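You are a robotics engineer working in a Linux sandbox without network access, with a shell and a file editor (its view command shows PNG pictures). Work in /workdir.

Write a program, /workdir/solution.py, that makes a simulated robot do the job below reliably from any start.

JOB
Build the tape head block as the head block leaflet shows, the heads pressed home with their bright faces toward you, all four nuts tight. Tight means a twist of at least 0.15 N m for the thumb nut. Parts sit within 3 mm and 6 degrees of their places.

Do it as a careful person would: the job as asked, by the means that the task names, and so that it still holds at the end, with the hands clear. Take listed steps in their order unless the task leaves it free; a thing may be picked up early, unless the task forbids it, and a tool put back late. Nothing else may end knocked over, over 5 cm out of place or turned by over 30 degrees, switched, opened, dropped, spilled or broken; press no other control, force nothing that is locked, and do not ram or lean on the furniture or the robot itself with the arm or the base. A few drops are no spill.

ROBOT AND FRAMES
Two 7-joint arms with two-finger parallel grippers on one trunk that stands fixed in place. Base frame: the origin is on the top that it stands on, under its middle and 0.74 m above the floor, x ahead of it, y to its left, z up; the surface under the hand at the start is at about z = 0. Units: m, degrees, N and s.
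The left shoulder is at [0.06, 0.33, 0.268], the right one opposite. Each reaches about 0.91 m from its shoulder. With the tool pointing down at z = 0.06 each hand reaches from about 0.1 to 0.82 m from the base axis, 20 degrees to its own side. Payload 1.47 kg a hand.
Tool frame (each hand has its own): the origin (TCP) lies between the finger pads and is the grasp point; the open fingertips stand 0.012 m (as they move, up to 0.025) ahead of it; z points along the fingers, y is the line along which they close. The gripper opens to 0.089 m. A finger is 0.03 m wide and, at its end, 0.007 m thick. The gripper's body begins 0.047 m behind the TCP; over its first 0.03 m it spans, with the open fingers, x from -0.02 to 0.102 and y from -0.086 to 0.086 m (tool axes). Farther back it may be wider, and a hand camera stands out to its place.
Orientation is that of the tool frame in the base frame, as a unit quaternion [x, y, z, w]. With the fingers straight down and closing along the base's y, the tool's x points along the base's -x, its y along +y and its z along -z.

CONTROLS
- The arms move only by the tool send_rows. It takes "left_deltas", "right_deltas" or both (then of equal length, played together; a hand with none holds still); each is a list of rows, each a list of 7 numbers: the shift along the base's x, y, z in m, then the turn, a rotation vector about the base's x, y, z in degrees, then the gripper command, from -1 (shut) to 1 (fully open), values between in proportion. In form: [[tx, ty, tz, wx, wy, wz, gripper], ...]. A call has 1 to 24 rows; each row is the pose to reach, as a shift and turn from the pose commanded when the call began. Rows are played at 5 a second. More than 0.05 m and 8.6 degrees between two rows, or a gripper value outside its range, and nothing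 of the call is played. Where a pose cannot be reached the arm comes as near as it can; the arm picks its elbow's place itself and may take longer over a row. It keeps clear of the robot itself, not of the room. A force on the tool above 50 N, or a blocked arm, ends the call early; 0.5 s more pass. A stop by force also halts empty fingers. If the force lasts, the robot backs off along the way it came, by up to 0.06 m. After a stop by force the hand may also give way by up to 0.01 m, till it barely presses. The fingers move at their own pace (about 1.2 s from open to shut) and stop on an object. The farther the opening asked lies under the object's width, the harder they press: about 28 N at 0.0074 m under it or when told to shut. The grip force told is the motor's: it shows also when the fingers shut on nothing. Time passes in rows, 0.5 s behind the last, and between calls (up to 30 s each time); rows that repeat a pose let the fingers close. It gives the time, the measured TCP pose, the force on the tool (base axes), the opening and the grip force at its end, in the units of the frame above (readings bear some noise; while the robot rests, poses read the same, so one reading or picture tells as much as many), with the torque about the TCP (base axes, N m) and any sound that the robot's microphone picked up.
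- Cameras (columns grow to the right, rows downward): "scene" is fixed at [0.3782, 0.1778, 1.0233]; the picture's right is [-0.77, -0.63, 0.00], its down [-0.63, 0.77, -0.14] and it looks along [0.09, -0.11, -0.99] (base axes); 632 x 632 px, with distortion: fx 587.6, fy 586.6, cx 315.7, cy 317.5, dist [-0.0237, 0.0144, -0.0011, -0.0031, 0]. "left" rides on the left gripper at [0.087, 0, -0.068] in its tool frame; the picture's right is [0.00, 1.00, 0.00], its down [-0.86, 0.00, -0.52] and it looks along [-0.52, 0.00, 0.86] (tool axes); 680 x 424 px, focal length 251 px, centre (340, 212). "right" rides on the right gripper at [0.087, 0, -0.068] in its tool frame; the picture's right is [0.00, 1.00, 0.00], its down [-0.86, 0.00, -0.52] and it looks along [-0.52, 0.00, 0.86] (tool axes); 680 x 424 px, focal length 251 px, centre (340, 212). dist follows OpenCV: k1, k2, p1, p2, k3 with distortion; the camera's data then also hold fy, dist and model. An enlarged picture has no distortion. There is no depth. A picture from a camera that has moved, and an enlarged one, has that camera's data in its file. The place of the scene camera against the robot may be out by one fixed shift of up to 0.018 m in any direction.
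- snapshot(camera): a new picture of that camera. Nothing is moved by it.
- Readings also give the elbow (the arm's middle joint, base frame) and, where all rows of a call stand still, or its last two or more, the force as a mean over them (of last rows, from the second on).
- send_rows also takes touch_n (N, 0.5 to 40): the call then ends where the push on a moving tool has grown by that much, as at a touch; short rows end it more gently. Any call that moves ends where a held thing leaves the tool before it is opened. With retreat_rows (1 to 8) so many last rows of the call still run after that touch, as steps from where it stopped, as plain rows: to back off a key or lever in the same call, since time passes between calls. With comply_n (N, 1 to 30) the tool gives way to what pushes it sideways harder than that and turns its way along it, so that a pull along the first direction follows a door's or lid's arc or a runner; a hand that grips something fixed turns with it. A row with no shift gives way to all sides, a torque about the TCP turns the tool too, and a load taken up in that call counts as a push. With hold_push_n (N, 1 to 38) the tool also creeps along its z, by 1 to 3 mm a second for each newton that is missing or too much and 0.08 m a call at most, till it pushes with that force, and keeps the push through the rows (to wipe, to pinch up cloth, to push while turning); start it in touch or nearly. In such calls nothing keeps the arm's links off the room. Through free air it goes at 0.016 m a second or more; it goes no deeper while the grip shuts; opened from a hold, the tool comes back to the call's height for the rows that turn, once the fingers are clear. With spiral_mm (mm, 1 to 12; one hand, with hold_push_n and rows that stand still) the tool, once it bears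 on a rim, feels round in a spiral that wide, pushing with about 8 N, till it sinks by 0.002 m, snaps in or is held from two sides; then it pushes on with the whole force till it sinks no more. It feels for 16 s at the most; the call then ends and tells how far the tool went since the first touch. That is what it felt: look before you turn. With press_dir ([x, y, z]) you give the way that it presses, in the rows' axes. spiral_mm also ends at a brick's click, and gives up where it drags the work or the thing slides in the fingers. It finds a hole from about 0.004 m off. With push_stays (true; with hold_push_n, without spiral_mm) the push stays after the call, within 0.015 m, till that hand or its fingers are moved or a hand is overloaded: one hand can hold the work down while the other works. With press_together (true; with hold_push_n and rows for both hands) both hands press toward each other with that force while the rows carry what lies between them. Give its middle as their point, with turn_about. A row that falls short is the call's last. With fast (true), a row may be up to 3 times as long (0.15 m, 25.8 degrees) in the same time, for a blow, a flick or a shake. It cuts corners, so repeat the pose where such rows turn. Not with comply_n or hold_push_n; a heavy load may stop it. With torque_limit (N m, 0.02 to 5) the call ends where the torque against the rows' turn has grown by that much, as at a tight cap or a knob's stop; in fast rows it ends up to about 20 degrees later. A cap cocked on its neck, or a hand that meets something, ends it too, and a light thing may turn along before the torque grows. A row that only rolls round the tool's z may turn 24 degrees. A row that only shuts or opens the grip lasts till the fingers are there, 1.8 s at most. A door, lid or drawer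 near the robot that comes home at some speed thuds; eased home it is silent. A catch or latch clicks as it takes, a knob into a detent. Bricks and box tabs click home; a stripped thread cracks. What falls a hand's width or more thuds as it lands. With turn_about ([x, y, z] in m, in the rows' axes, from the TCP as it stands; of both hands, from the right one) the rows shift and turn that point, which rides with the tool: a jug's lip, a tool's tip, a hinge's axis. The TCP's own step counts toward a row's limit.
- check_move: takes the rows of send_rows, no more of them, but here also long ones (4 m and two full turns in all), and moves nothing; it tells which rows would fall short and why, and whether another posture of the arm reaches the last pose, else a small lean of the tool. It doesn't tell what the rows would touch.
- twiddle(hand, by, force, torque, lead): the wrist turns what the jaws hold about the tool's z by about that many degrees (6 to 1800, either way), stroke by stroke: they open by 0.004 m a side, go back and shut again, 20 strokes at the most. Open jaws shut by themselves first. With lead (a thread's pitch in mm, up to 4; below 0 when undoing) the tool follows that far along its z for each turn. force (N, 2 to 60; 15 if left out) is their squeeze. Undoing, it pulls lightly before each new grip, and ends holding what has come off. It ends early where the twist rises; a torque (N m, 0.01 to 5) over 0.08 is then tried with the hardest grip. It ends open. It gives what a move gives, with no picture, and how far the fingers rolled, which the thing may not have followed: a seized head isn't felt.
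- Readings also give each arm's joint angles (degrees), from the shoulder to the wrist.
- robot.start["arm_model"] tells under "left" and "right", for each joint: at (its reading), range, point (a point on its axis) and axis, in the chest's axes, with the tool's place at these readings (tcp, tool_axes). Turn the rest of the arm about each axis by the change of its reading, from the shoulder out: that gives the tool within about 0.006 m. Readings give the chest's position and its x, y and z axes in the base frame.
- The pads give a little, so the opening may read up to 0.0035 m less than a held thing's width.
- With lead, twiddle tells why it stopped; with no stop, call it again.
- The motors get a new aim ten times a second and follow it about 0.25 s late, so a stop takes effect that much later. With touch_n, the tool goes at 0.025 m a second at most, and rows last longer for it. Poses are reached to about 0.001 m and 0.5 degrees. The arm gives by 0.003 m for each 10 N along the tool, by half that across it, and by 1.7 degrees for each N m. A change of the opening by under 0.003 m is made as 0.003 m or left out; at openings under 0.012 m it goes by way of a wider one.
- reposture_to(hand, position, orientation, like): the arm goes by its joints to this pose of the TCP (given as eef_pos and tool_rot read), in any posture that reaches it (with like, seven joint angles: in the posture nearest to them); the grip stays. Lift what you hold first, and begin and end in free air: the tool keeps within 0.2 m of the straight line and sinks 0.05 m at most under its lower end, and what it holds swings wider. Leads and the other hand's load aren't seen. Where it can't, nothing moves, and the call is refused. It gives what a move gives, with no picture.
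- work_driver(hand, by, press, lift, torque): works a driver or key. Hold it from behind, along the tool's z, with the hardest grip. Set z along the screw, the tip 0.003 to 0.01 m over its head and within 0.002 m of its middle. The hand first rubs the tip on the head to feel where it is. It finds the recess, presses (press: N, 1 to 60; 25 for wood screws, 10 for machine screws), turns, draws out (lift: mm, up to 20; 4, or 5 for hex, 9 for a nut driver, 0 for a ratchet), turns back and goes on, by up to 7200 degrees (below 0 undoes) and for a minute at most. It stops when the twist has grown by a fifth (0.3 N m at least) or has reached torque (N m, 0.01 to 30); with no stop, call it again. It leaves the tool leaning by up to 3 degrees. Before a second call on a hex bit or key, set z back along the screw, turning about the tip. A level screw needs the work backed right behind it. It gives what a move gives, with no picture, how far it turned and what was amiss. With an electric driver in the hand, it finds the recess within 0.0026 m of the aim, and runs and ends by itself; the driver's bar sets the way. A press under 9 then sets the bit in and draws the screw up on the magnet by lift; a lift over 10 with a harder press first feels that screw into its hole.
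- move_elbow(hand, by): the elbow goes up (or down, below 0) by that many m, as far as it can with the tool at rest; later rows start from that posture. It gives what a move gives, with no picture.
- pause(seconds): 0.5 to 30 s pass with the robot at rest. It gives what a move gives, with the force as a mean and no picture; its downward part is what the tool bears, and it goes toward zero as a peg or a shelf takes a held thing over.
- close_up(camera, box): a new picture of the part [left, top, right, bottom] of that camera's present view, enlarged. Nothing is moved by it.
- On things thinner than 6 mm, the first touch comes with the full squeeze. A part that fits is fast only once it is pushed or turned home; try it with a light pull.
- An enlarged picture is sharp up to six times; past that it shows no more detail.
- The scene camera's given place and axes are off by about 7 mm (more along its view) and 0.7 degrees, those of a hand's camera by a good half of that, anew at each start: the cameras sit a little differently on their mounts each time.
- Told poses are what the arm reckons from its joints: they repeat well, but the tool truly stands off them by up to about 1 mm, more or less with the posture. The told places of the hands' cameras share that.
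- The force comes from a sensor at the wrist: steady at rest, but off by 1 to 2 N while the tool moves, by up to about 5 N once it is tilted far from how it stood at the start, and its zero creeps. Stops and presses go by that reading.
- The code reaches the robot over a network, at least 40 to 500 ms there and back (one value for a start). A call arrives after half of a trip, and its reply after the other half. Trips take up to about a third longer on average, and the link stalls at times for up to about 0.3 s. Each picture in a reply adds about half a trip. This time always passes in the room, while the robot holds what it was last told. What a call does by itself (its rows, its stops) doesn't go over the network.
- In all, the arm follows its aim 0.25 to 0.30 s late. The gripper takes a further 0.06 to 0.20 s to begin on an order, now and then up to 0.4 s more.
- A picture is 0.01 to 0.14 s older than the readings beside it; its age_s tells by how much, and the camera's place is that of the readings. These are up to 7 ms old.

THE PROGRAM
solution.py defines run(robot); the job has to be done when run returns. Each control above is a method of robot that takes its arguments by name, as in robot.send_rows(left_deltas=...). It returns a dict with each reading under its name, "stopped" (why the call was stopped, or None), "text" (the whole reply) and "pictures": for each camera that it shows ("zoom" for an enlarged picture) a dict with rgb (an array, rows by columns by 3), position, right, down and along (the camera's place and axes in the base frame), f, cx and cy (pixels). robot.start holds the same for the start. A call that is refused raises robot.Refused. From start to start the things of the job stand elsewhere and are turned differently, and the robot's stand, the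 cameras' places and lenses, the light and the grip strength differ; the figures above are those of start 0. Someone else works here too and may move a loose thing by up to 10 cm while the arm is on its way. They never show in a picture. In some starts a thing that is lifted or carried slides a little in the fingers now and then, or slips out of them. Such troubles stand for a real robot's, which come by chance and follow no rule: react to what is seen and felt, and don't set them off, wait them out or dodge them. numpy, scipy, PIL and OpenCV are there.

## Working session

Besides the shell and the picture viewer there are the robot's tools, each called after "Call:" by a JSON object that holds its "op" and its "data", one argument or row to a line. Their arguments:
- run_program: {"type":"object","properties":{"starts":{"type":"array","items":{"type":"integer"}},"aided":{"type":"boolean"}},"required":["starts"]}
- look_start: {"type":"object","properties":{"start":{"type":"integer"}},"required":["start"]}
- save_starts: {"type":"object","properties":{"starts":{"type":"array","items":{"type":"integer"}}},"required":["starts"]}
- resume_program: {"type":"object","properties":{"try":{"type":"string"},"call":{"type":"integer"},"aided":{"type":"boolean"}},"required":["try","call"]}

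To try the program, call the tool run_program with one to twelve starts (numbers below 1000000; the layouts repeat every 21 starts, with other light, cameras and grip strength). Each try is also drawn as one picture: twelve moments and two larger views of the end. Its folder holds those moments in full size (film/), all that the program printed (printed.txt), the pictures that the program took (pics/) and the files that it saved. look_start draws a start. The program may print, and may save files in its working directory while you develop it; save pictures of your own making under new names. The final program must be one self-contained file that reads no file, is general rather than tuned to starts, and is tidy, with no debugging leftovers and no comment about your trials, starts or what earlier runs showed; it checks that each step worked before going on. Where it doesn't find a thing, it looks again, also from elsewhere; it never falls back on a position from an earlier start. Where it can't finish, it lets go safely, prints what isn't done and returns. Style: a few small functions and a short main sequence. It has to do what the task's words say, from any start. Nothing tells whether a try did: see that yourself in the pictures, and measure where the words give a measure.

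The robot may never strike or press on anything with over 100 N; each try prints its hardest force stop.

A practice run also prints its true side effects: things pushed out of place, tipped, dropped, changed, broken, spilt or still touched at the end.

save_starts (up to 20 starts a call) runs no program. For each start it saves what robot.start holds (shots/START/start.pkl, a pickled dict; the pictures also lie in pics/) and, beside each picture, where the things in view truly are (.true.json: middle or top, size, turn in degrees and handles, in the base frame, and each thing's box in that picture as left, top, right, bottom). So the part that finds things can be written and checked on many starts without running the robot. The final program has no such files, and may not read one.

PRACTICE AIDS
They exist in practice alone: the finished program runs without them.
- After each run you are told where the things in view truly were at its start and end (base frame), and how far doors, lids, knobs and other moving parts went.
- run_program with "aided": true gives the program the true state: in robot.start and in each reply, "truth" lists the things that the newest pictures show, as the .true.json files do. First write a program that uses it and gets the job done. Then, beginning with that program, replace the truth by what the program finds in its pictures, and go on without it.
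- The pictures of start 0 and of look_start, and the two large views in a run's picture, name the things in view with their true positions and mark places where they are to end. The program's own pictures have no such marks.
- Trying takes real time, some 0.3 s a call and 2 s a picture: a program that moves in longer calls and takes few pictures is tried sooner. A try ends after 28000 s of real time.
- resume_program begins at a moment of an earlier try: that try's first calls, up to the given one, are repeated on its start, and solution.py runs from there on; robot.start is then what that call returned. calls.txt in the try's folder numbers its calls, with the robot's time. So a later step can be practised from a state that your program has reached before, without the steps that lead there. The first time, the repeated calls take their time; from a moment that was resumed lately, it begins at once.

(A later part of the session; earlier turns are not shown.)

```bash
cd /workdir/dev; cat src/a_geom.py src/b_shapes.py
```

```text
"""Builds the tape head block with two arms and their hand cameras.

Every part is found by fitting its edges to camera pictures. A part that lies badly or far
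away is first stood upright on the bench; each one is then taken from above, measured in the
fingers, lined up with its place on the plate, put home by feel and checked by sight.
Poses are 4 x 4 matrices in metres; drawings of shapes are in millimetres.
"""
from collections import Counter
from dataclasses import dataclass, replace
from functools import cache, cached_property
from itertools import product

import cv2
import numpy as np
from numpy.linalg import inv, norm
from scipy import ndimage, sparse
from scipy.spatial.distance import cdist
from scipy.spatial.transform import Rotation

MM = 1e-3
X, Y, Z = np.eye(3)


class Trouble(Exception):
    """A step did not work and may be tried again."""


# ---------------------------------------------------------------- geometry

def unit(v):
    return np.asarray(v, float) / norm(v, axis=-1, keepdims=True)


def shift(p):
    T = np.eye(4)
    T[:3, 3] = p
    return T


def pose(R, p=(0, 0, 0)):
    T = shift(p)
    T[:3, :3] = R[:3, :3]
    return T


def turn(axis, degrees):
    return pose(Rotation.from_rotvec(unit(axis) * degrees, degrees=True).as_matrix())


def nudge(x):
    return pose(Rotation.from_rotvec(x[3:6]).as_matrix(), x[:3])


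def frame(z, x):
    """The rotation with this z axis and with its x axis as near to x as can be."""
    y = unit(np.cross(z, x))
    return pose(np.column_stack([np.cross(y, unit(z)), y, unit(z)]))


def apply(T, points):
    """Points moved by one pose, or by each of a stack of poses."""
    points = np.asarray(points, float)
    return points @ np.swapaxes(T[..., :3, :3], -1, -2) + (T[:3, 3] if T.ndim == 2 else T[:, None, :3, 3])


def rotation_between(A, B):
    """The rotation vector, in base axes and degrees, that takes pose A to pose B."""
    return Rotation.from_matrix(B[..., :3, :3] @ np.swapaxes(A[..., :3, :3], -1, -2)).as_rotvec(degrees=True)


def angle(a, b):
    return np.degrees(np.arccos(np.clip((unit(a) * unit(b)).sum(-1), -1, 1)))


def distance(A, B):
    return norm(A[..., :3, 3] - B[..., :3, 3], axis=-1)


def raised(T, height):
    return shift(height * Z) @ T


def line(A, B, step=0.03):
    """Poses on the straight way from A to B, without A."""
    way, spin = (B - A)[:3, 3], rotation_between(A, B)
    count = int(max(1, np.ceil(norm(way) / step - 1e-6), np.ceil(norm(spin) / 8)))
    return [pose(nudge(np.r_[0, 0, 0, np.radians(spin) * t]) @ A, A[:3, 3] + way * t)
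            for t in np.arange(1, count + 1) / count]


def pointing_down(yaw, tilt=0):
    """Tool orientation: the camera's side faces yaw, and the fingers lean that way by tilt."""
    return turn(Z, yaw) @ turn(Y, -tilt) @ frame(-Z, X)


# ---------------------------------------------------------------- shapes

def circle(r, corners=40, x=0, y=0):
    a = np.arange(corners) * 2 * np.pi / corners
    return np.column_stack([x + r * np.cos(a), y + r * np.sin(a)])


def rectangle(width, depth, x=0, y=0):
    return np.array([(-1, -1), (1, -1), (1, 1), (-1, 1)]) * (width / 2, depth / 2) + (x, y)


def bowed(width, front, back, radius):
    """A rectangle whose front side is an arc."""
    a = np.linspace(-1, 1, 9) * np.arcsin(width / 2 / radius)
    arc = np.column_stack([radius * np.sin(a), front + radius * (1 - np.cos(a))])
    return np.vstack([arc, [(width / 2, back), (-width / 2, back)]])


class Shape:
    """Convex prisms and flat marks, kept as short pieces of edge for matching with pictures."""

    def __init__(self, step=2.0):
        self.step, self.edges, self.hollow = step, np.zeros((0, 14)), np.zeros((0, 3))
        self.solids, self.corners = [], []

    def edge(self, a, b, left, right, sharp=True):
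        """Adds rows of: middle, direction, the normals of both faces, sharpness, length."""
        count = max(1, int(norm(b - a) / self.step + 0.4))
        self.edges = np.vstack([self.edges] + [
            np.r_[(a + (b - a) * (i + 0.5) / count) * MM, unit(b - a), left, right, sharp, norm(b - a) / count]
            for i in range(count)])

    def mark(self, outline, z, facing=Z):
        points = np.column_stack([outline, np.broadcast_to(z, len(outline))])
        for a, b in zip(points, np.roll(points, -1, 0)):
            self.edge(a, b, facing, facing)
        return self

    def solid(self, outline, low, high):
        points = np.column_stack([outline, np.zeros(len(outline))])
        normals = unit(np.cross(np.roll(points, -1, 0) - points, Z))
        self.solids.append((np.vstack([normals, Z, -Z]), np.r_[(normals * points).sum(1), high, -low] * MM))
        self.corners.append(np.vstack([points + low * Z, points + high * Z]) * MM)
        return points, normals

    def prism(self, outline, low, high):
        points, normals = self.solid(outline, low, high)
        for a, b, n, before in zip(points, np.roll(points, -1, 0), normals, np.roll(normals, 1, 0)):
            self.edge(a + high * Z, b + high * Z, n, Z)
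            self.edge(a + low * Z, b + low * Z, n, -Z)
            self.edge(a + low * Z, a + high * Z, n, before, sharp=n @ before < 0.9)
        return self

    def hides(self, points, eye):
        hidden = np.zeros(len(points), bool)
        for normals, offsets in self.solids:
            slope = (eye - points) @ normals.T + 1e-12
            t = (offsets - 0.15 * MM - points @ normals.T) / slope
            hidden |= np.where(slope < 0, t, 0).max(1, initial=0) < np.where(slope > 0, t, 1).min(1)
        return hidden

    def seen_from(self, eye):
        """The visible edge pieces with their apparent lengths, shared out where pieces coincide."""
        ray = eye - self.edges[:, :3]
        left, right = (self.edges[:, 6:9] * ray).sum(1) > 0, (self.edges[:, 9:12] * ray).sum(1) > 0
        edges = self.edges[np.where(self.edges[:, 12] > 0, left | right, left ^ right)]
        edges = edges[~self.hides(edges[:, :3], eye)]
        spots, runs = np.cross(edges[:, :3], unit(eye)) / MM, np.cross(edges[:, 3:6], unit(eye))
        crowd = np.exp(-cdist(spots, spots, "sqeuclidean") / 3) * np.abs(runs @ runs.T) @ edges[:, 13] / 3.07
        slant = norm(runs, axis=1)
        edges[:, 13] *= slant / np.maximum(1, crowd / (slant + 1e-6))
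        return edges

    @cache
    def seen_along(self, direction):
        return self.seen_from(0.3 * unit(direction))


def spool(radius, height, bore=3.3, waist=None, flange=0, hub=None):
    shape, top = Shape(), height / 2
    if waist:
        shape.prism(circle(radius), top - flange, top).prism(circle(radius), -top, flange - top)
        shape.prism(circle(waist), flange - top, top - flange)
    else:
        shape.prism(circle(radius), -top, top)
    for side, ring in product((1, -1), [circle(bore, 16)] + ([circle(hub, 32)] if hub else [])):
        shape.mark(ring, side * top, side * Z)
    return shape


def nut_shape():
    shape = Shape().prism(circle(12.2), -3, 7).prism(circle(6.7, 24), -7, -3)
    return shape.mark(circle(2.8, 16), 7).mark(circle(2.8, 16), -7, -Z)


def head_shape():
    shape = Shape().prism(bowed(21.8, -10.3, 10.3, 15), -11, 11)
    return shape.prism(rectangle(14.6, 7.6, 0, 2.4), -19, -11).prism(bowed(16.3, -10.55, -6.5, 15), -7, 11.1)


def shield_shape():
    shape, (w, d, h), t = Shape(), (14, 13, 13.5), 1.7
    for outline, low in ((rectangle(2 * w, 2 * d), h - t), (rectangle(2 * w, t, 0, d - t / 2), -h),
                         (rectangle(t, 2 * d, w - t / 2), -h), (rectangle(t, 2 * d, t / 2 - w), -h)):
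        shape.solid(outline, low, h)
    for s in (1, -1):
        for a, b, left, right in (
                ((w, -d, h), (w, d, h), X, Z), ((w, -d, -h), (w, d, -h), X, -Z),
                ((w, d, -h), (w, d, h), X, Y), ((w, -d, -h), (w, -d, h), X, -Y),
                ((0, d, h), (w, d, h), Y, Z), ((0, -d, h), (w, -d, h), -Y, Z), ((0, d, -h), (w, d, -h), Y, -Z),
                ((w - t, -d, -h), (w - t, -d, h - t), -X, -Y), ((0, -d, h - t), (w - t, -d, h - t), -Z, -Y),
                ((w - t, -d, -h), (w - t, d - t, -h), -X, -Z), ((0, d - t, -h), (w - t, d - t, -h), -Y, -Z),
                ((w, -d, h - t), (w, d, h - t), X, X), ((0, d, h - t), (w, d, h - t), Y, Y),
                ((w - t, d, -h), (w - t, d, h - t), Y, Y)):
            shape.edge(*(np.array(v) * (s, 1, 1) for v in (a, b, left, right)))
    shape.hollow = np.array(list(product((-8, 0, 8), (-2, 3, 8), (-10, -5, 0, 5)))) * MM
    return shape


def cover_shape():
    shape = Shape(3).prism(rectangle(37.7, 199.4), -4, 4).mark(rectangle(6.4, 120.3), 4.4)
    for y, side in product((84, -84), (1, -1)):
        shape.mark(circle(3.8, 12, 0, y), 4 * side, side * Z)
    return shape


def plate_shape():
    """Seen from the front, x runs to the right and y to the back; z = 0 is the top face."""
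    shape = Shape(3).mark(rectangle(268.7, 119.4), 0).mark(rectangle(69.5, 11.55, 0, -47.15), 0.5)
    for x in (-44, 0, 44):
        shape.mark(rectangle(25.15, 5, x, 5.85), 0.5)
    return shape


PLATE = plate_shape()
LEAFLET = Shape(6).mark(rectangle(420, 125, 0, 62.5), (0, 0, 266, 266), unit((0, -266, 125)))
```

```bash
cd /workdir/dev; cat src/c_view.py src/d_arm.py
```

```text
# ---------------------------------------------------------------- pictures

BINS, BORDER, CHANCE = 8, 40, 0.4


def contrast(step, brightness):
    return np.tanh(step / (6 + 0.1 * brightness))


class View:
    """A picture with its camera's pose, and the means to compare shapes with it."""

    def __init__(self, picture, told, camera, focus, blockers=()):
        self.told, self.camera, self.focus, self.blockers = told, camera, focus, list(blockers)
        self.f, self.centre = picture["f"], np.array([picture["cx"], picture["cy"]]) - 0.5
        self.image = cv2.GaussianBlur(picture["rgb"].astype(np.float32), (0, 0), 0.8)
        self.size = np.array(self.image.shape[1::-1])

    @property
    def eye(self):
        return self.camera[:3, 3]

    def project(self, points, camera=None):
        local = apply(inv(self.camera if camera is None else camera), points)
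        return self.f * local[..., :2] / local[..., 2:] + self.centre

    def scale(self, point):
        """Pixels to a millimetre at that point."""
        return self.f * MM / ((point - self.eye) @ self.camera[:3, 2])

    def shows(self, pixels, margin=3):
        return ((pixels > margin) & (pixels < self.size - 1 - margin)).all(-1)

    def sample(self, pixels):
        pixels = pixels.astype(np.float32)
        return cv2.remap(self.image, pixels[..., 0], pixels[..., 1], cv2.INTER_LINEAR,
                         borderMode=cv2.BORDER_REPLICATE)

    def colour(self, shape, T):
        """The mean red, green and blue of the shape's body."""
        hull = cv2.convexHull(self.project(apply(T, shape.corners[0] * 0.8)).clip(0, self.size - 1).astype(np.int32))
        return self.image[cv2.fillConvexPoly(np.zeros(self.image.shape[:2], np.uint8), hull, 1) > 0].mean(0)

    def gloom(self, shape, T):
        """A score for how dark the shape's hollow is, where it can be seen."""
        points = shape.hollow[~shape.hides(shape.hollow, apply(inv(T), self.eye))]
        light = self.sample(self.project(apply(T, points))[None]).mean(2) if len(points) else np.zeros(0)
        return 3 * np.clip(np.log(0.25 * np.median(self.image[::8, ::8]) / (light + 1)), -1, 1).sum()

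    def outline(self, shape, T):
        """The shape's visible edge pieces: points, pixels, picture normals, apparent lengths."""
        edges = shape.seen_from(apply(inv(T), self.eye))
        points = apply(T, edges[:, :3])
        pixels = self.project(points)
        along = self.project(points + 0.1 * MM * edges[:, 3:6] @ T[:3, :3].T) - pixels + 1e-9
        keep = self.shows(pixels)
        for blocker, place in self.blockers:
            keep &= ~blocker.hides(apply(inv(place), points), apply(inv(place), self.eye))
        return edges[keep, :3], pixels[keep], unit(along[keep])[:, ::-1] * (-1, 1), edges[keep, 13]

    def match(self, shape, T, reach):
        """For each visible edge piece: the best picture edge within reach (mm), its merit, its length."""
        points, pixels, normals, lengths = self.outline(shape, T)
        if not len(points):
            return points, pixels, normals, lengths, lengths
        reach = max(1.3, reach * self.scale(T[:3, 3]))
        steps = np.arange(-int(reach) - 3, int(reach) + 4)
        lines = pixels[:, None] + steps[:, None] * normals[:, None]
        profile = sum(self.sample(lines + side * normals[:, None, ::-1] * (1, -1)) for side in (-2, 0, 2)) / 3
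        slope = norm(profile[:, 2:] - profile[:, :-2], axis=2)
        peaks = (slope[:, 1:-1] >= slope[:, :-2]) & (slope[:, 1:-1] > slope[:, 2:])
        merit = peaks * contrast(slope[:, 1:-1], profile[:, 2:-2].mean(2)) * np.exp(-0.7 * (steps[2:-2] / reach) ** 2)
        rows, best = np.arange(len(points)), merit.argmax(1)
        a, b, c = (slope[rows, best + i] for i in range(3))
        offset = steps[best + 2] + np.clip(0.5 * (a - c) / np.minimum(a - 2 * b + c, -1e-6), -0.5, 0.5)
        return points, pixels + offset[:, None] * normals, normals, merit[rows, best], lengths

    @cached_property
    def edge_maps(self):
        """Coarse maps of edge evidence, one for each edge direction, and their cell size in pixels."""
        shrink = max(1.0, 0.5 * self.scale(self.focus))
        image = cv2.resize(self.image, None, fx=1 / shrink, fy=1 / shrink, interpolation=cv2.INTER_AREA)
        gx, gy = (cv2.Sobel(image, cv2.CV_32F, dx, 1 - dx) / 4 for dx in (1, 0))
        tensor = ((gx + 1j * gy) ** 2).sum(2)
        step, heading = np.sqrt(np.abs(tensor)), np.angle(tensor) / 2
        strength = contrast(step, image.mean(2)) * (step > 0.8 * cv2.dilate(step, np.ones((3, 3))))
        maps = [cv2.dilate(strength * np.cos(heading - k * np.pi / BINS) ** 8, np.ones((3, 3))) for k in range(BINS)]
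        maps = [cv2.resize(cv2.GaussianBlur(m, (0, 0), 0.8), None, fx=0.5, fy=0.5, interpolation=cv2.INTER_AREA)
                for m in maps]
        return np.pad(np.array(maps) - CHANCE, [(0, 0)] + [(BORDER, BORDER)] * 2), 2 * shrink

    def evidence(self, shape, poses, offsets):
        """A rough score, in mm of edge borne out, for each pose moved by each offset."""
        (maps, cell), middle = self.edge_maps, poses[0, :3, 3]
        eyes = np.einsum("nji,nj->ni", poses[:, :3, :3], self.eye - poses[:, :3, 3])
        seen = [shape.seen_along(tuple(d)) for d in np.rint(7 * unit(eyes)).tolist()]
        edges, rows = np.vstack(seen), np.repeat(np.arange(len(poses)), [len(s) for s in seen])
        points, tangents = np.einsum("nij,nkj->kni", poses[rows, :3, :3], edges[:, :6].reshape(-1, 2, 3))
        pixels = self.project(points + poses[rows, :3, 3])
        along = self.project(points + poses[rows, :3, 3] + MM * tangents) - pixels
        bins = np.rint(np.arctan2(along[:, 0], -along[:, 1]) * BINS / np.pi).astype(int) % BINS
        u, v = np.rint((pixels + 0.5) / cell - 0.5 + BORDER).astype(int).T
        cells, columns = np.unique(np.ravel_multi_index((bins, v, u), maps.shape, mode="clip"), return_inverse=True)
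        moves = np.rint((self.project(middle + offsets) - self.project(middle)) / cell) @ (1, maps.shape[2])
        moves, which = np.unique(moves.astype(int), return_inverse=True)
        table = sparse.csr_matrix((edges[:, 13].astype(np.float32), (rows, columns)), (len(poses), len(cells)))
        return (table @ maps.take(cells[:, None] + moves, mode="clip"))[:, which]


def lattice(reach, step, heights=(0,)):
    """Offsets on a grid given in mm."""
    line = np.arange(-int(reach / step), int(reach / step) + 1) * step
    return np.array(list(product(line, line, heights))) * MM


def search(shape, poses, views, offsets):
    """Each pose at its best offset, and its rough score there."""
    scores = sum(view.evidence(shape, poses, offsets) for view in views) / len(views)
    poses = poses.copy()
    poses[:, :3, 3] += offsets[scores.argmax(1)]
    return poses, scores.max(1)


def robust_step(errors, matches, spread, scale, drift=0):
    """A Gauss-Newton step that shrugs off stray edges; spread limits how far unknowns drift."""
    count, weights = len(spread), np.concatenate([m[3] * m[4] / 2 for m in matches])
    start = errors(np.zeros(count))
    J = np.column_stack([(errors(1e-5 * e) - start) / 1e-5 for e in np.eye(count)])
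    x, stiffness = np.zeros(count), np.asarray(spread) ** -2.0
    for _ in range(5):
        w = weights / (1 + ((start + J @ x) / scale) ** 2) ** 2
        x = -np.linalg.solve(J.T @ (J * w[:, None]) + np.diag(stiffness), J.T @ (w * start) + stiffness * drift)
    return x


def edge_errors(views, matches, T, cameras):
    return np.concatenate([((view.project(apply(T, points), camera) - pixels) * normals).sum(1)
                           for view, camera, (points, pixels, normals, *_) in zip(views, cameras, matches)])


def fit(shape, T, views, spread=(3, 3, 3, 5, 5, 5), reaches=(1.5, 1, 0.6, 0.4), axes=np.eye(4)):
    """The pose near T that suits the views; spread (mm, degrees) is taken along the given axes."""
    spread = np.r_[np.multiply(spread[:3], MM), np.radians(spread[3:])]
    drift = np.zeros(6)
    for reach in reaches:
        matches, pivot = [view.match(shape, T, reach) for view in views], pose(axes, T[:3, 3])
        rest = inv(pivot) @ T
        x = robust_step(lambda x: edge_errors(views, matches, pivot @ nudge(x) @ rest, [None] * len(views)),
                        matches, spread, max(1, 0.5 * reach * views[0].scale(T[:3, 3])), drift)
        T, drift = pivot @ nudge(x) @ rest, drift + x
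    return T


def agreement(shape, T, views):
    """How much of the shape's edge the views bear out: in mm above chance, and as a share."""
    poses = [fit(shape, T, [view], (0.5, 0.5, 0.5, 0.2, 0.2, 0.2), (0.8, 0.5)) for view in views]
    merit, lengths = np.hstack([view.match(shape, own, 0.5)[3:] for view, own in zip(views, poses)])
    score = (merit - CHANCE) @ lengths + sum(view.gloom(shape, T) for view in views)
    return score / len(views), merit @ lengths / (lengths.sum() + 1)


def find(shape, T, views, reach, swing, heights=(0,)):
    """The pose of a large level thing within reach (mm) and swing (degrees) of T."""
    for reach, step, yaws in ((reach, 4, np.arange(-swing, swing, 2)), (20, 2, range(-4, 5)), (8, 1, (-1, 0, 1))):
        found = [search(shape, T[None] @ turn(Z, yaw), views, lattice(reach, step, heights)) for yaw in yaws]
        T, heights = max(found, key=lambda pair: pair[1][0])[0][0], np.divide(heights, 3)
    return fit(shape, T, views, (5, 5, 2, 0.01, 0.01, 2), (3, 2, 1))


def fit_plate(view, guess):
    """The plate's pose in one view, from a guess that may be out by a centimetre or two."""
    for reach in (24, 8, 3):
        ray = unit(guess[:3, 3] - view.eye) * MM
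        poses = np.array([shift(depth * ray) @ guess @ turn(Z, yaw)
                          for depth, yaw in product(range(-16, 17, 2), np.arange(-3, 3.1, 0.6))])
        poses, scores = search(PLATE, poses, [view], lattice(reach, 1))
        guess = poses[scores.argmax()]
    return fit(PLATE, guess, [view], (5, 5, 5, 1, 1, 1), (1.5, 1.5, 1, 1, 0.5))


def fit_mount(views, plate):
    """The camera's error on its mount and the plate's pose, from views of the plate."""
    error, matches = np.eye(4), [view.match(PLATE, fit_plate(view, plate), 0.6) for view in views]
    for scale in (30, 10, 4, 2, 1, 1):
        x = robust_step(lambda x: edge_errors(views, matches, plate @ nudge(x[6:]),
                                              [view.told @ error @ nudge(x) for view in views]),
                        matches, [0.01] * 3 + [0.01] * 3 + [0.02] * 3 + [0.001, 0.001, 0.05], scale)
        error, plate = error @ nudge(x), plate @ nudge(x[6:])
    return error, plate


# ---------------------------------------------------------------- arms

MOUNT = shift((0.087, 0, -0.068)) @ frame((-0.518, 0, 0.855), Y)
FOCAL, PICTURE, FULL_WIDTH = 251.4, np.array([680, 424]), 0.089


def fingertips(width):
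    """How far the fingertips stand ahead of the tool's origin at this opening."""
    return 0.025 - 0.013 * (np.maximum(width - 0.010, 0) / 0.079) ** 2


def finger_shape(width):
    tip, shape = fingertips(width) / MM, Shape()
    for side in (1, -1):
        shape.solid(rectangle(32, 9, 0, side * (width / MM / 2 + 4)), tip - 60, tip + 1)
        shape.solid(rectangle(32, 16, 0, side * (width / MM / 2 + 8)), tip - 60, tip - 16)
    return shape


def hand_balls(width, opening):
    """Balls (x, y, z, radius; tool's frame) for all that the hand sweeps between two openings."""
    tip, inner, outer = fingertips(width) / MM, width / MM / 2, opening / MM / 2
    half = np.array([*product(np.linspace(-15, 15, 5), (inner, outer + 6.5), (tip, tip - 8), [0]),
                     *product((-15, -5, 5, 15), (inner, outer + 14), (tip - 17, tip - 30), [0]),
                     *product((-6, 6), (outer + 8, outer + 30), (-40, -65), [15]),
                     (0, 25, -72, 28), (0, 25, -105, 32)])
    middle = [(0, 0, -150, 45), (0, 0, -200, 48), (55, 0, -80, 18), (92, 0, -74, 22)]
    return np.vstack([half, half * (1, -1, 1, 1), middle]) * MM


class Arm:
    """One arm with its hand camera. Poses are kept in the frame that the cameras agree on."""

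    def __init__(self, robot, name, side):
        self.robot, self.name, self.side = robot, name, side
        model = robot.start["arm_model"][name]
        chest = pose(np.array(robot.start["chest axes"]).T, robot.start["chest position"])
        self.axes, self.pivots = unit(np.array(model["axis"]) @ chest[:3, :3].T), apply(chest, model["point"])
        self.zero, self.limits = np.array(model["at"]), np.array(model["range"])
        self.home = chest @ shift(model["tcp"]) @ frame(model["tool_axes"][2], model["tool_axes"][0])
        self.rest = shift(self.pivots[0] + (0.16, 0.05 * side, 0.15)) @ pointing_down(0)
        self.opening, self.load = FULL_WIDTH, None
        self.mount_error, self.offset, self.bias = np.eye(4), np.zeros(3), np.zeros(3)
        self.read(robot.start)
        self.aim = self.tool.copy()

    def read(self, reply):
        R = Rotation.from_quat(reply[self.name + "_tool_rot"]).as_matrix()
        self.tool = pose(R, np.add(reply[self.name + "_eef_pos"], self.bias))
        self.joints, self.width = np.array(reply[self.name + "_joint angles"]), reply[self.name + "_width"]
        return reply

    def balls(self):
        """Balls for the hand as it is, and for what it holds."""
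        balls = hand_balls(min(self.width, self.opening), max(self.width, self.opening))
        if self.load is None:
            return balls
        points = apply(self.load.pose, self.load.kind.shape.edges[::7, :3])
        return np.vstack([balls, np.column_stack([points, np.full(len(points), 2 * MM)])])

    def chain(self, joints):
        """For rows of joint angles: the tool's poses, and a point and the axis of each joint."""
        T, pivots, axes = np.tile(np.eye(4), (len(joints), 1, 1)), [], []
        for pivot, axis, change in zip(self.pivots, self.axes, (joints - self.zero).T):
            pivots.append(T[:, :3, :3] @ pivot + T[:, :3, 3])
            axes.append(T[:, :3, :3] @ axis)
            step = np.tile(np.eye(4), (len(joints), 1, 1))
            step[:, :3, :3] = Rotation.from_rotvec(np.outer(change, axis), degrees=True).as_matrix()
            step[:, :3, 3] = pivot - step[:, :3, :3] @ pivot
            T = T @ step
        return T @ self.home, np.stack(pivots, 1), np.stack(axes, 1)

    def solve(self, goals):
        """Joint angles with the elbow up for each goal, and the degrees they have to spare."""
        out = goals[:, :3, 3] - 0.25 * goals[:, :3, 2] - self.pivots[0]
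        joints = np.tile([0.0, 20, 0, 90, 0, 60, 0], (len(goals), 1))
        joints[:, 0] = self.axes[0, 2] * np.degrees(np.arctan2(out[:, 1], out[:, 0]))
        T, _, axes = self.chain(joints)
        roll = Rotation.from_rotvec(rotation_between(T, goals), degrees=True).as_quat()
        joints[:, 6] = np.degrees(2 * np.arctan((roll[:, :3] * axes[:, 6]).sum(1) / (roll[:, 3] + 1e-12)))
        for _ in range(20):
            T, pivots, axes = self.chain(joints)
            error = np.hstack([goals[:, :3, 3] - T[:, :3, 3], 0.3 * np.radians(rotation_between(T, goals))])
            J = np.concatenate([np.cross(axes, T[:, None, :3, 3] - pivots), 0.3 * axes], 2)
            J[:, 2] = 0
            step = (J @ np.linalg.solve(J.transpose(0, 2, 1) @ J + 1e-4 * np.eye(6), error[..., None]))[..., 0]
            joints += np.degrees(step / np.maximum(1, np.abs(step).max(1, keepdims=True) / 0.3))
            joints[:, 6] = (joints[:, 6] + 180) % 360 - 180
        spare = np.column_stack([joints - self.limits[:, 0] - 12, self.limits[:, 1] - 12 - joints, joints[:, 3] - 34])
        return joints, np.where(norm(error, axis=1) < 0.5 * MM, spare.min(1), -90)

    def links(self, joints):
        """Points along the arm, for rows of joint angles."""
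        pivots, t = self.chain(joints)[1], np.linspace(0, 1, 6)[:, None]
        return np.hstack([pivots[:, [a]] * (1 - t) + pivots[:, [b]] * t for a, b in ((1, 2), (3, 4), (4, 6))])[:, 3:]

    def through(self, stations):
        """Rows of joint angles that lead through the stations in steps short enough to play."""
        rows = [stations[:1]]
        for a, b in zip(stations, stations[1:]):
            T = self.chain(np.linspace(a, b, 21))[0]
            steps = np.r_[distance(T[1:], T[:-1]) / 0.04, norm(rotation_between(T[1:], T[:-1]), axis=1) / 7.5]
            rows.append(np.linspace(a, b, int(20 * steps.max()) + 2)[1:])
        return np.vstack(rows)

    def play(self, path, **options):
        """Follows a list of poses; returns why it was stopped, or None."""
        for start in range(0, len(path), 20):
            poses = path[start:start + 20]
            rows = [[*(T - self.aim)[:3, 3], *rotation_between(self.aim, T), 2 * self.opening / FULL_WIDTH - 1]
                    for T in poses]
            reply = self.read(self.robot.send_rows(**{self.name + "_deltas": np.array(rows).tolist()}, **options))
            self.aim = self.tool.copy() if reply["stopped"] or "hold_push_n" in options else poses[-1].copy()
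            if reply["stopped"]:
                return reply["stopped"]
        return None

    def move(self, goal, step=0.03, **options):
        return self.play(line(self.aim, goal, step), **options)

    def rise(self, height):
        return self.move(raised(self.aim, height))

    def grip(self, opening):
        self.opening = float(np.clip(opening, 0, FULL_WIDTH))
        self.play([self.aim] * 2)

    def twiddle(self, **how):
        """Turns what is between the jaws, and leaves them open; returns why it stopped, or None."""
        reply = self.read(self.robot.twiddle(hand=self.name, **how))
        self.aim, self.opening, self.load = self.tool.copy(), self.width, None
        return reply["stopped"]

    def look(self, points, margin=0.0):
        """An enlarged view of the points; it also tells where the tool truly stands."""
        points = np.reshape(points, (-1, 3))
        local = apply(inv(self.tool @ MOUNT @ self.mount_error), points)
        depths = np.maximum(local[:, 2:], 0.02)
        pixels = FOCAL * local[:, :2] / depths + PICTURE / 2
        span = np.ptp(pixels, axis=0) + 2 * margin * FOCAL / depths.mean()
        half = PICTURE / 2 * np.clip((span / PICTURE).max(), 1 / 6, 1)
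        middle = np.clip((pixels.min(0) + pixels.max(0)) / 2, half, PICTURE - half)
        box = np.r_[middle - half, middle + half].round().astype(int).tolist()
        picture = self.robot.close_up(camera=self.name, box=box)["pictures"]["zoom"]
        told = shift(picture["position"] + self.offset) @ frame(picture["along"], picture["right"])
        tool = told @ inv(MOUNT)
        self.bias = self.bias + (tool - self.tool)[:3, 3]
        self.tool, self.aim = tool, tool.copy()
        return View(picture, told, told @ self.mount_error, points.mean(0), [(finger_shape(self.width), tool)])
```

```bash
cd /workdir/dev; cat src/e_scene.py src/f_room.py src/g_grasp.py
```

```text
# ---------------------------------------------------------------- parts and room

ASKEW = 8


def attitudes(ups, step):
    """Orientations with one of these directions of the part up, at every yaw."""
    return np.array([turn(Z, yaw) @ frame(up, (1, 1e-3, 1e-6)).T for up in ups for yaw in range(0, 360, step)])


def is_flat(T, degrees=3):
    return np.abs(T[..., 2, :3]).max(-1) > np.cos(np.radians(degrees))


def tipped(*degrees):
    return attitudes([(0, np.sin(a), np.cos(a)) for a in np.radians(degrees)], 12)


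SPOOL, KNOB = tipped(0, 20, 35, 50, 70, 90), tipped(0, 20, 35, 50, 70, 90, 110, 130, 155, 180)
BOX = attitudes([v for v in product(range(-2, 3), repeat=3) if 0 in v and 2 in np.abs(v)], 12)


@dataclass(eq=False)
class Kind:
    """A sort of part. To fit it, the fingertips reach bite (mm) past its middle and push (N) it home;
    let go while leaning by lean (degrees) or less, it comes to stand upright."""
    name: str
    shape: Shape
    size: tuple
    attitudes: np.ndarray
    bite: float
    lean: float
    push: float = 10

    @property
    def round(self):
        return self.attitudes is SPOOL or self.attitudes is KNOB

    @property
    def yaws(self):
        """Turns about its own axis after which the part looks the same."""
        return range(0, 360, 15) if self.round else (0,) if self.attitudes is BOX else (0, 180)

    def depth(self, T):
        """How far the part reaches below its origin in these poses."""
        return -(T[..., 2, :3] @ np.vstack(self.shape.corners).T).min(-1)

    def twist(self, A, B):
        """The angle between two poses, as far as it can be told on this part."""
        if not self.round:
            return norm(rotation_between(A, B), axis=-1)
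        apart = angle(A[..., :3, 2], B[..., :3, 2])
        return np.minimum(apart, 180 - apart) if self.attitudes is SPOOL else apart


HEAD = head_shape()
ERASE, RECORD, PLAY = (Kind(name + " head", HEAD, (22, 20.8, 22), BOX, bite=5, lean=0, push=25)
                       for name in ("erase", "record", "play"))
SHIELD = Kind("hum shield", shield_shape(), (28, 26, 27), BOX, bite=6, lean=30, push=20)
GUIDE = Kind("tape guide", spool(9, 31, waist=6.5, flange=12), (18, 18, 31), SPOOL, bite=6, lean=15)
COLLAR = Kind("nylon collar", spool(9, 11.8, 3.4), (18, 18, 12), SPOOL, bite=3, lean=30)
IDLER = Kind("idler roller", spool(19, 16, waist=15.5, flange=4), (38, 38, 16), SPOOL, bite=6, lean=45)
PINCH = Kind("pinch roller", spool(21, 15.8, hub=11), (42, 42, 16), SPOOL, bite=5, lean=45)
NUT = Kind("thumb nut", nut_shape(), (24.5, 24.5, 14), KNOB, bite=-1, lean=15)
COVER = Kind("head cover", cover_shape(), (38, 200, 8), attitudes([Z], 2)[:90], bite=2, lean=0)
SMALL = (ERASE, SHIELD, GUIDE, COLLAR, IDLER, PINCH, NUT)

# Upright blocks: x, y, half length, half width, corner radius, top; all but ROBOT in the plate's frame.
ROBOT = [(0, 0, 0, 0, 50, 170), (0, 0, 0, 0, 30, 1000), (60, 330, 0, 0, 70, 330), (60, -330, 0, 0, 70, 330)]
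PINS = [(-84, 27, 0, 0, 3, 50), (84, 27, 0, 0, 3, 50), (-105, -31, 0, 0, 3, 39), (105, -31, 0, 0, 3, 39),
        (78, -31, 0, 0, 5, 34)]
GROUND = [(0, 0, 2000, 2000, 0, -30), (0, 55, 388, 139, 0, -20), (0, 0, 135, 60, 0, 0), (-235, -60, 73, 17, 0, -8),
          *[(384 * s, 55, 4, 140, 0, -8) for s in (1, -1)], *[(43 * s, 120, 4, 30, 0, -8) for s in (1, -1)]]


def blocks(T, rows):
    """Upright blocks in the base frame: x, y, half length, half width, corner radius, top, yaw."""
    rows = np.array(rows, float) * MM
    return np.column_stack([apply(T, rows[:, :3] * (1, 1, 0))[:, :2], rows[:, 2:5], rows[:, 5] + T[2, 3],
                            np.full(len(rows), np.arctan2(T[1, 0], T[0, 0]))])


def beside(block, points):
    x, y, length, width, radius, _, yaw = block
    local = (points[..., 0] - x + 1j * (points[..., 1] - y)) * np.exp(-1j * yaw)
    a, b = np.abs(local.real) - length, np.abs(local.imag) - width
    return np.hypot(np.maximum(a, 0), np.maximum(b, 0)) + np.minimum(np.maximum(a, b), 0) - radius


def gap(obstacles, points, radii):
    """For each row of balls, the least distance to any block (up to 5 cm; below 0 inside one)."""
    least = np.full(len(points), 0.05)
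    for block in obstacles:
        over = points[..., 2] - block[5]
        near = np.flatnonzero((over - radii).min(1) < least)
        aside, over = beside(block, points[near]), over[near]
        apart = np.hypot(np.maximum(aside, 0), np.maximum(over, 0)) + np.minimum(np.maximum(aside, over), 0)
        least[near] = np.minimum(least[near], (apart - radii).min(1))
    return least


def ball_gap(obstacles, poses, balls):
    return gap(obstacles, apply(poses, balls[:, :3]), balls[:, 3])


def ground(plate, point):
    """The spot on the bench, tray or plate under a point."""
    return np.r_[point[:2], max(block[5] for block in blocks(plate, GROUND) if beside(block, point) < 0)]


@dataclass(eq=False)
class Thing:
    kind: Kind
    pose: np.ndarray
    score: float = 0
    share: float = 0

    @property
    def at(self):
        return self.pose[:3, 3]

    @property
    def sure(self):
        return self.score > 18 and self.share > 0.55

    def block(self):
        corners = apply(self.pose, np.vstack(self.kind.shape.corners))
        if self.kind.round and abs(self.pose[2, 2]) > 0.98:
            return [*self.at[:2], 0, 0, self.kind.size[0] / 2 * MM, corners[:, 2].max(), 0]
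        middle, size, yaw = cv2.minAreaRect(corners[:, :2].astype(np.float32))
        return [*middle, size[0] / 2, size[1] / 2, 0, corners[:, 2].max(), np.radians(yaw)]


def blobs(view, plate, x, y, half):
    """Places in a patch of the bench (plate's frame) that differ from what lies along and across them."""
    steps = [np.arange(-h - 0.03, h + 0.03, 2 * MM) for h in half]
    grid = np.stack(np.meshgrid(x + steps[0], y + steps[1], -0.008), -1)[:, :, 0]
    points = apply(plate, grid.reshape(-1, 3))
    pixels = view.project(points).reshape(*grid.shape[:2], 2)
    image = np.log(view.sample(pixels) + 15)
    odd = np.min([norm(image - ndimage.median_filter(image, size, mode="mirror"), axis=2)
                  for size in ((45, 1, 1), (1, 45, 1))], axis=0)
    odd = ndimage.gaussian_filter(np.tanh(odd / 0.4), 3)
    peaks = (odd == ndimage.maximum_filter(odd, 7)) & (odd > 0.3) & view.shows(pixels, 12)
    peaks &= (np.abs(grid[..., :2] - (x, y)) < np.add(half, 0.004)).all(-1)
    return [ground(plate, point) for point in points[peaks.ravel()]]


def guesses(kind, spot, views, offsets, count):
    """The likeliest ways, all different, in which a part of this kind may rest near a spot."""
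    poses, found = kind.attitudes.copy(), []
    poses[:, :3, 3] = spot + np.outer(kind.depth(poses), Z)
    poses, scores = search(kind.shape, poses, views, offsets)
    scores -= ASKEW * ~is_flat(poses)
    for _ in range(count):
        found.append(Thing(kind, poses[scores.argmax()], scores.max()))
        scores[kind.twist(poses, found[-1].pose) < 25] = -np.inf
    return found


def refined(thing, views):
    kind, tilt = thing.kind, 0.05 if is_flat(thing.pose, 0.5) else 8
    T = fit(kind.shape, thing.pose, views, (3, 3, 3, tilt, tilt, 8))
    score, share = agreement(kind.shape, T, views)
    if kind.shape is HEAD:
        red, green, _ = np.mean([view.colour(HEAD, T) for view in views], axis=0)
        kind = RECORD if red > 1.35 * green + 15 else PLAY if green > 1.1 * red + 5 else ERASE
    return Thing(kind, T, score - ASKEW * ~is_flat(T), share)


def recognise(kinds, spot, views, offsets, count):
    """The likeliest thing that rests near a spot."""
    rough = [thing for kind in kinds for thing in guesses(kind, spot, views, offsets, count)]
    rough = sorted(rough, key=lambda thing: -thing.score)[:count]
    return max((refined(thing, views) for thing in rough), key=lambda thing: thing.score)


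def looking(spot, yaw, tilt, above=0, away=0.25):
    """The tool's pose that shows a spot from so far away, so many degrees above the picture's middle."""
    return shift(spot) @ pointing_down(yaw, tilt) @ pose(MOUNT) @ shift(-away * turn(X, above)[:3, 2]) @ inv(MOUNT)


class Room:
    """What is known of the bench: the plate, the leaflet, and the parts, loose or fitted."""

    def __init__(self):
        self.plate, self.leaflet, self.loose, self.fitted = None, None, [], []

    def furniture(self, arm):
        """The fixed blocks, and one for the other arm at rest. What has not been seen yet counts as tall."""
        robot = blocks(np.eye(4), ROBOT + [(170, -380 * arm.side, 90, 0, 90, 900)])
        if self.plate is None:
            return np.vstack([robot, blocks(np.eye(4), [(0, 0, 2000, 2000, 0, 280)])])
        steps = [(0, 95 + 3.9 * i, 215, 98 - 3.9 * i, 0, 16.7 * (i + 1)) for i in range(16)]
        return np.vstack([robot, blocks(self.plate, GROUND + PINS), blocks(self.leaflet, steps)])

    def obstacles(self, arm, but=None):
        return np.vstack([self.furniture(arm)] + [t.block() for t in self.loose + self.fitted if t is not but])

    def taken(self, spot):
        return any(beside(thing.block(), spot) < 0.006 for thing in self.loose + self.fitted)

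    def arm_gap(self, arm, joints):
        return gap(self.furniture(arm), arm.links(joints), 0.055)

    def reach(self, arm, goals):
        """The degrees that the joints have to spare at each goal; below 0 where the arm cannot go."""
        joints, spare = arm.solve(goals)
        return np.where(self.arm_gap(arm, joints) > 0, spare, -1)

    def travel(self, arm, goal):
        """Takes the hand to the goal: up as far as needed, across with room to spare, and down."""
        lifts, balls, obstacles = np.array([0, 0.03, 0.06, 0.1, 0.16, 0.25]), arm.balls(), self.obstacles(arm)
        firsts, lasts = (np.array([raised(T, lift) for lift in lifts]) for T in (arm.aim, goal))
        starts, (ends, spare) = arm.solve(firsts)[0], arm.solve(lasts)
        starts[:, 6] += 360 * np.rint((arm.joints[6] - starts[:, 6]) / 360)
        hub = arm.solve(shift(arm.pivots[0] + (0.35, -0.22 * arm.side, 0.06))[None] @ pointing_down(0))[0]
        ways = product(([], list(hub)), np.flatnonzero(distance(arm.chain(starts)[0], firsts) < 2 * MM),
                       np.flatnonzero(spare > -5))
        most, path = 0.002, None
        for via, i, j in sorted(ways, key=lambda way: 0.25 * len(way[0]) + lifts[way[1]] + lifts[way[2]]):
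            joints = arm.through([starts[i], *via, ends[j]])
            across = arm.chain(joints)[0]
            free = min(ball_gap(obstacles, across, balls).min(), self.arm_gap(arm, joints).min() + 0.012)
            if free > most:
                most, path = free, [*line(arm.aim, firsts[i]), *across[1:-1], lasts[j], *line(lasts[j], goal)]
            if free > 0.015:
                break
        if path is None:
            raise Trouble(f"there is no free way for the {arm.name} hand")
        if arm.play(path) or distance(arm.tool, goal) > 0.008:
            raise Trouble(f"the {arm.name} hand did not get where it was sent")

    def viewpoints(self, arm, spot, count, slant=40, away=0.19, yaws=range(0, 360, 30)):
        """Tool poses that show a spot at about that slant, from as many sides as can be."""
        options = list(product(yaws, (-15, 0, 15, 30, 45), (0, 20), (away, away + 0.06, away + 0.13)))
        goals = np.array([looking(spot, *option) for option in options])
        rays, (_, tilts, aboves, ranges) = (goals @ MOUNT)[:, :3, 3] - spot, np.transpose(options)
        sight, obstacles = spot + rays[:, None] * np.linspace(0.2, 1, 17)[:, None], self.obstacles(arm)
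        good = (self.reach(arm, goals) > 3) & (ball_gap(obstacles, goals, arm.balls()) > 0.025)
        cost = 10 * ranges + np.abs(tilts) / 100 + aboves * away / 8 + np.abs(angle(rays, Z) - slant) / 12
        cost = np.where(good, cost + 300 * np.maximum(0, 0.01 - gap(obstacles, sight, 0)), np.inf)
        if not good.any():
            raise Trouble("no view of the place can be had")
        for _ in range(count):
            best = cost.argmin()
            yield goals[best]
            cost += 4 * np.exp(-angle(rays, rays[best]) / 25)


# ---------------------------------------------------------------- grasps

PLAY_ROOM, HOVER = 0.009, 0.045
TILTS = np.arange(-45, 61, 15)
LEANS = np.array([turn(Y, a) for a in range(0, 360, 15)])


@dataclass
class Grasp:
    """A way to take a thing: the tool's pose in the part before the jaws close, and the part's in the tool after.

    With a tilt it is to be set down so on the bench; with none it can go on the plate.
    """
    cost: float
    approach: np.ndarray
    hold: np.ndarray
    width: float
    opening: float
    tilt: float | None
    thing: Thing
    arm: Arm = None


def jaw_lines(thing):
    """Frames in the part whose y is a line that the jaws can close along."""
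    if not thing.kind.round:
        return [turn(Z, a) for a in range(0, 360, 90)] + [turn(X, 90), turn(X, -90)]
    up = thing.pose[2, :3]
    if abs(up[2]) > 0.99:
        return [turn(Z, a) for a in range(0, 360, 15)]
    level = turn(Z, np.degrees(np.arctan2(up[1], up[0])))
    return [level, level @ turn(Z, 180), level @ turn(X, 90), level @ turn(X, -90)]


def contact(kind, side):
    """The part's width along the y of that frame, and points where both pads can bear on it."""
    corners = np.vstack(kind.shape.corners) @ side[:3, :3]
    low, high = corners[:, 1].min(), corners[:, 1].max()
    ends = corners[corners[:, 1] < low + 0.4 * MM], corners[corners[:, 1] > high - 0.4 * MM]
    box = np.clip([np.max([end.min(0) for end in ends], 0), np.min([end.max(0) for end in ends], 0)], -0.016, 0.016)
    x, _, z = np.linspace(*box, 8).T
    return high - low, np.array(list(product(x, [(low + high) / 2], z)))


def holds(thing, side):
    """The part's poses in jaws that close along one line, its width there, their cost, and which suit fitting."""
    kind, (width, patch) = thing.kind, contact(thing.kind, side)
    tip, options = fingertips(width), list(product({-3, 0, 2.5, 5, 8, kind.bite}, (0, -4, 4, -8, 8, -12, 12)))
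    places = [shift((aside * MM, patch[0, 1], depth * MM - tip)) for depth, aside in options]
    poses = inv(side @ LEANS[:, None] @ np.array(places)).reshape(-1, 4, 4)
    depth, aside = np.tile(options, (len(LEANS), 1)).T
    patch = apply(poses @ side, patch)
    padded = ((np.abs(patch[..., 0]) < 0.014) & (patch[..., 2] < tip - MM)).mean(1)
    square = (poses[:, 2, 2] < -0.99) & (depth == kind.bite) & (aside == 0)
    square &= thing.pose[2, 2] > 0.995 and (kind.round or abs(side[0, 1]) > 0.9)
    return poses, width, np.where(padded > 0.3, 10 * (1 - padded) ** 2 + (aside / 10) ** 2, np.inf), square


def settings(kind, poses, balls):
    """For each way of holding the part: the best tilt for setting it down, and what that costs."""
    tools = np.array([pointing_down(0, tilt) for tilt in TILTS])
    parts = tools[:, None] @ poses
    lean = angle(parts[..., 2, :3], Z)
    lean = np.minimum(lean, 180 - lean) if kind.attitudes is SPOOL else lean
    lying = np.abs(lean - 90) < 1 if kind.round else is_flat(parts, 1)
    cost = np.select([lean < kind.lean + 1, lean > 179, lying], [lean / 20, 16, 8], np.inf)
    hand = (apply(tools, balls[:, :3])[..., 2] - balls[:, 3]).min(1)
    fall = (parts[..., 2, 3] - kind.depth(parts) - hand[:, None]) / MM
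    cost += np.where(fall < (3 if kind.lean else -1), np.maximum(0, fall + 2) / 3, np.inf) + (TILTS[:, None] / 70) ** 2
    return TILTS[cost.argmin(0)], cost.min(0)


def way_out(tools):
    """The steepest way up that runs between the jaws."""
    jaws = tools[..., :3, 1]
    return unit(Z - jaws * jaws[..., 2:])


def grasps(thing, obstacles, to_fit):
    """All grasps that leave the hand room; in some the closing jaws turn the part a little."""
    upright = thing.kind.round and thing.pose[2, 2] > 0.99
    for side, twist in product(jaw_lines(thing), (0,) if upright else (0, 12, -12, 24, -24)):
        poses, width, cost, square = holds(thing, side)
        turned = inv(pose(thing.pose)) @ turn(Z, twist) @ pose(thing.pose)
        opening = contact(thing.kind, turned @ side)[0] + PLAY_ROOM
        tools, balls = thing.pose @ turned @ inv(poses), hand_balls(width, opening)
        (tilts, setting), square = settings(thing.kind, poses, balls), square & (to_fit and not twist)
        cost = np.where(square, -4, cost + setting) + 2 * (1 + tools[:, 2, 2]) + abs(twist) / 3
        keep = np.flatnonzero(np.isfinite(cost) & (tools[:, 2, 2] < -0.45) & (np.abs(tools[:, 2, 1]) < 0.55))
        for i, free in zip(keep, ball_gap(obstacles, tools[keep], balls) / MM):
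            if free > 0.5 and opening < 0.07:
                yield Grasp(cost[i] + 4 / (free + 0.5), turned @ inv(poses[i]), poses[i], width, opening,
                            None if square[i] else tilts[i], thing)


def best_grasp(room, arms, things, to_fit, whim):
    """The best grasp of any of these things, or None. After a failure, whim makes for another choice."""
    found = [grasp for thing in things for grasp in grasps(thing, room.obstacles(arms[0], thing), to_fit)]
    for grasp in found:
        grasp.cost += whim * np.random.random()
    best, found = None, sorted(found, key=lambda grasp: grasp.cost)
    for start, arm in product(range(0, len(found), 300), arms):
        options = found[start:start + 300]
        if best and best.cost < options[0].cost:
            break
        tools = np.array([grasp.thing.pose @ grasp.approach for grasp in options])
        spare = np.minimum(room.reach(arm, tools), room.reach(arm, raised(tools, 2 * HOVER)) + 4)
        cost = np.where(spare > 0, 3 * np.exp(-np.abs(spare) / 8) + 2 * (arm is not arms[0]), np.inf)
        cost += [grasp.cost for grasp in options]
        if cost.min() < (best.cost if best else np.inf):
            best = replace(options[cost.argmin()], cost=cost.min(), arm=arm)
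    return best


def bench_goal(room, arm, tilt, shoulder):
    """The tool's pose that sets its load down on the free bench; one that lies has its top to that shoulder."""
    goals = []
    for x, y, yaw in product((-0.1, -0.03, 0.04, 0.11), (-0.17, -0.23), range(0, 360, 15)):
        part = pointing_down(yaw, tilt) @ arm.load.pose
        spot = apply(room.plate, (x, y, -0.03)) + arm.load.kind.depth(part) * Z
        goals.append(shift(spot - part[:3, 3]) @ pointing_down(yaw, tilt))
    goals, obstacles = np.array(goals), room.obstacles(arm)
    parts, obstacles = goals @ arm.load.pose, obstacles[obstacles[:, 5] > room.plate[2, 3] - 0.028]
    free = np.minimum(ball_gap(obstacles, goals, arm.balls()), gap(obstacles, parts[:, None, :3, 3], 0.015))
    spare = np.minimum(room.reach(arm, goals), room.reach(arm, raised(goals, 2 * HOVER)))
    cost = -100 * free - np.minimum(spare, 30) / 10 + 3 * distance(goals, arm.tool)
    cost -= 4 * (parts[:, :2, 2] * unit(shoulder[:2] - parts[:, :2, 3])).sum(1)
    cost[(free < 0.005) | (spare < 0)] = np.inf
    if np.isinf(cost.min()):
        raise Trouble("there is no free place on the bench")
    return goals[cost.argmin()]


def seat_yaw(room, arm, seat):
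    """How the load is best turned on its seat, for the fingers to have room and the wrist to be easy."""
    yaws = arm.load.kind.yaws
    goals = np.array([seat @ turn(Z, yaw) @ inv(arm.load.pose) for yaw in yaws])
    free = ball_gap(room.obstacles(arm), goals, hand_balls(arm.width, arm.width + PLAY_ROOM))
    return yaws[np.argmax(np.minimum(free / MM, 6) + np.minimum(room.reach(arm, goals), 50) / 10)]
```

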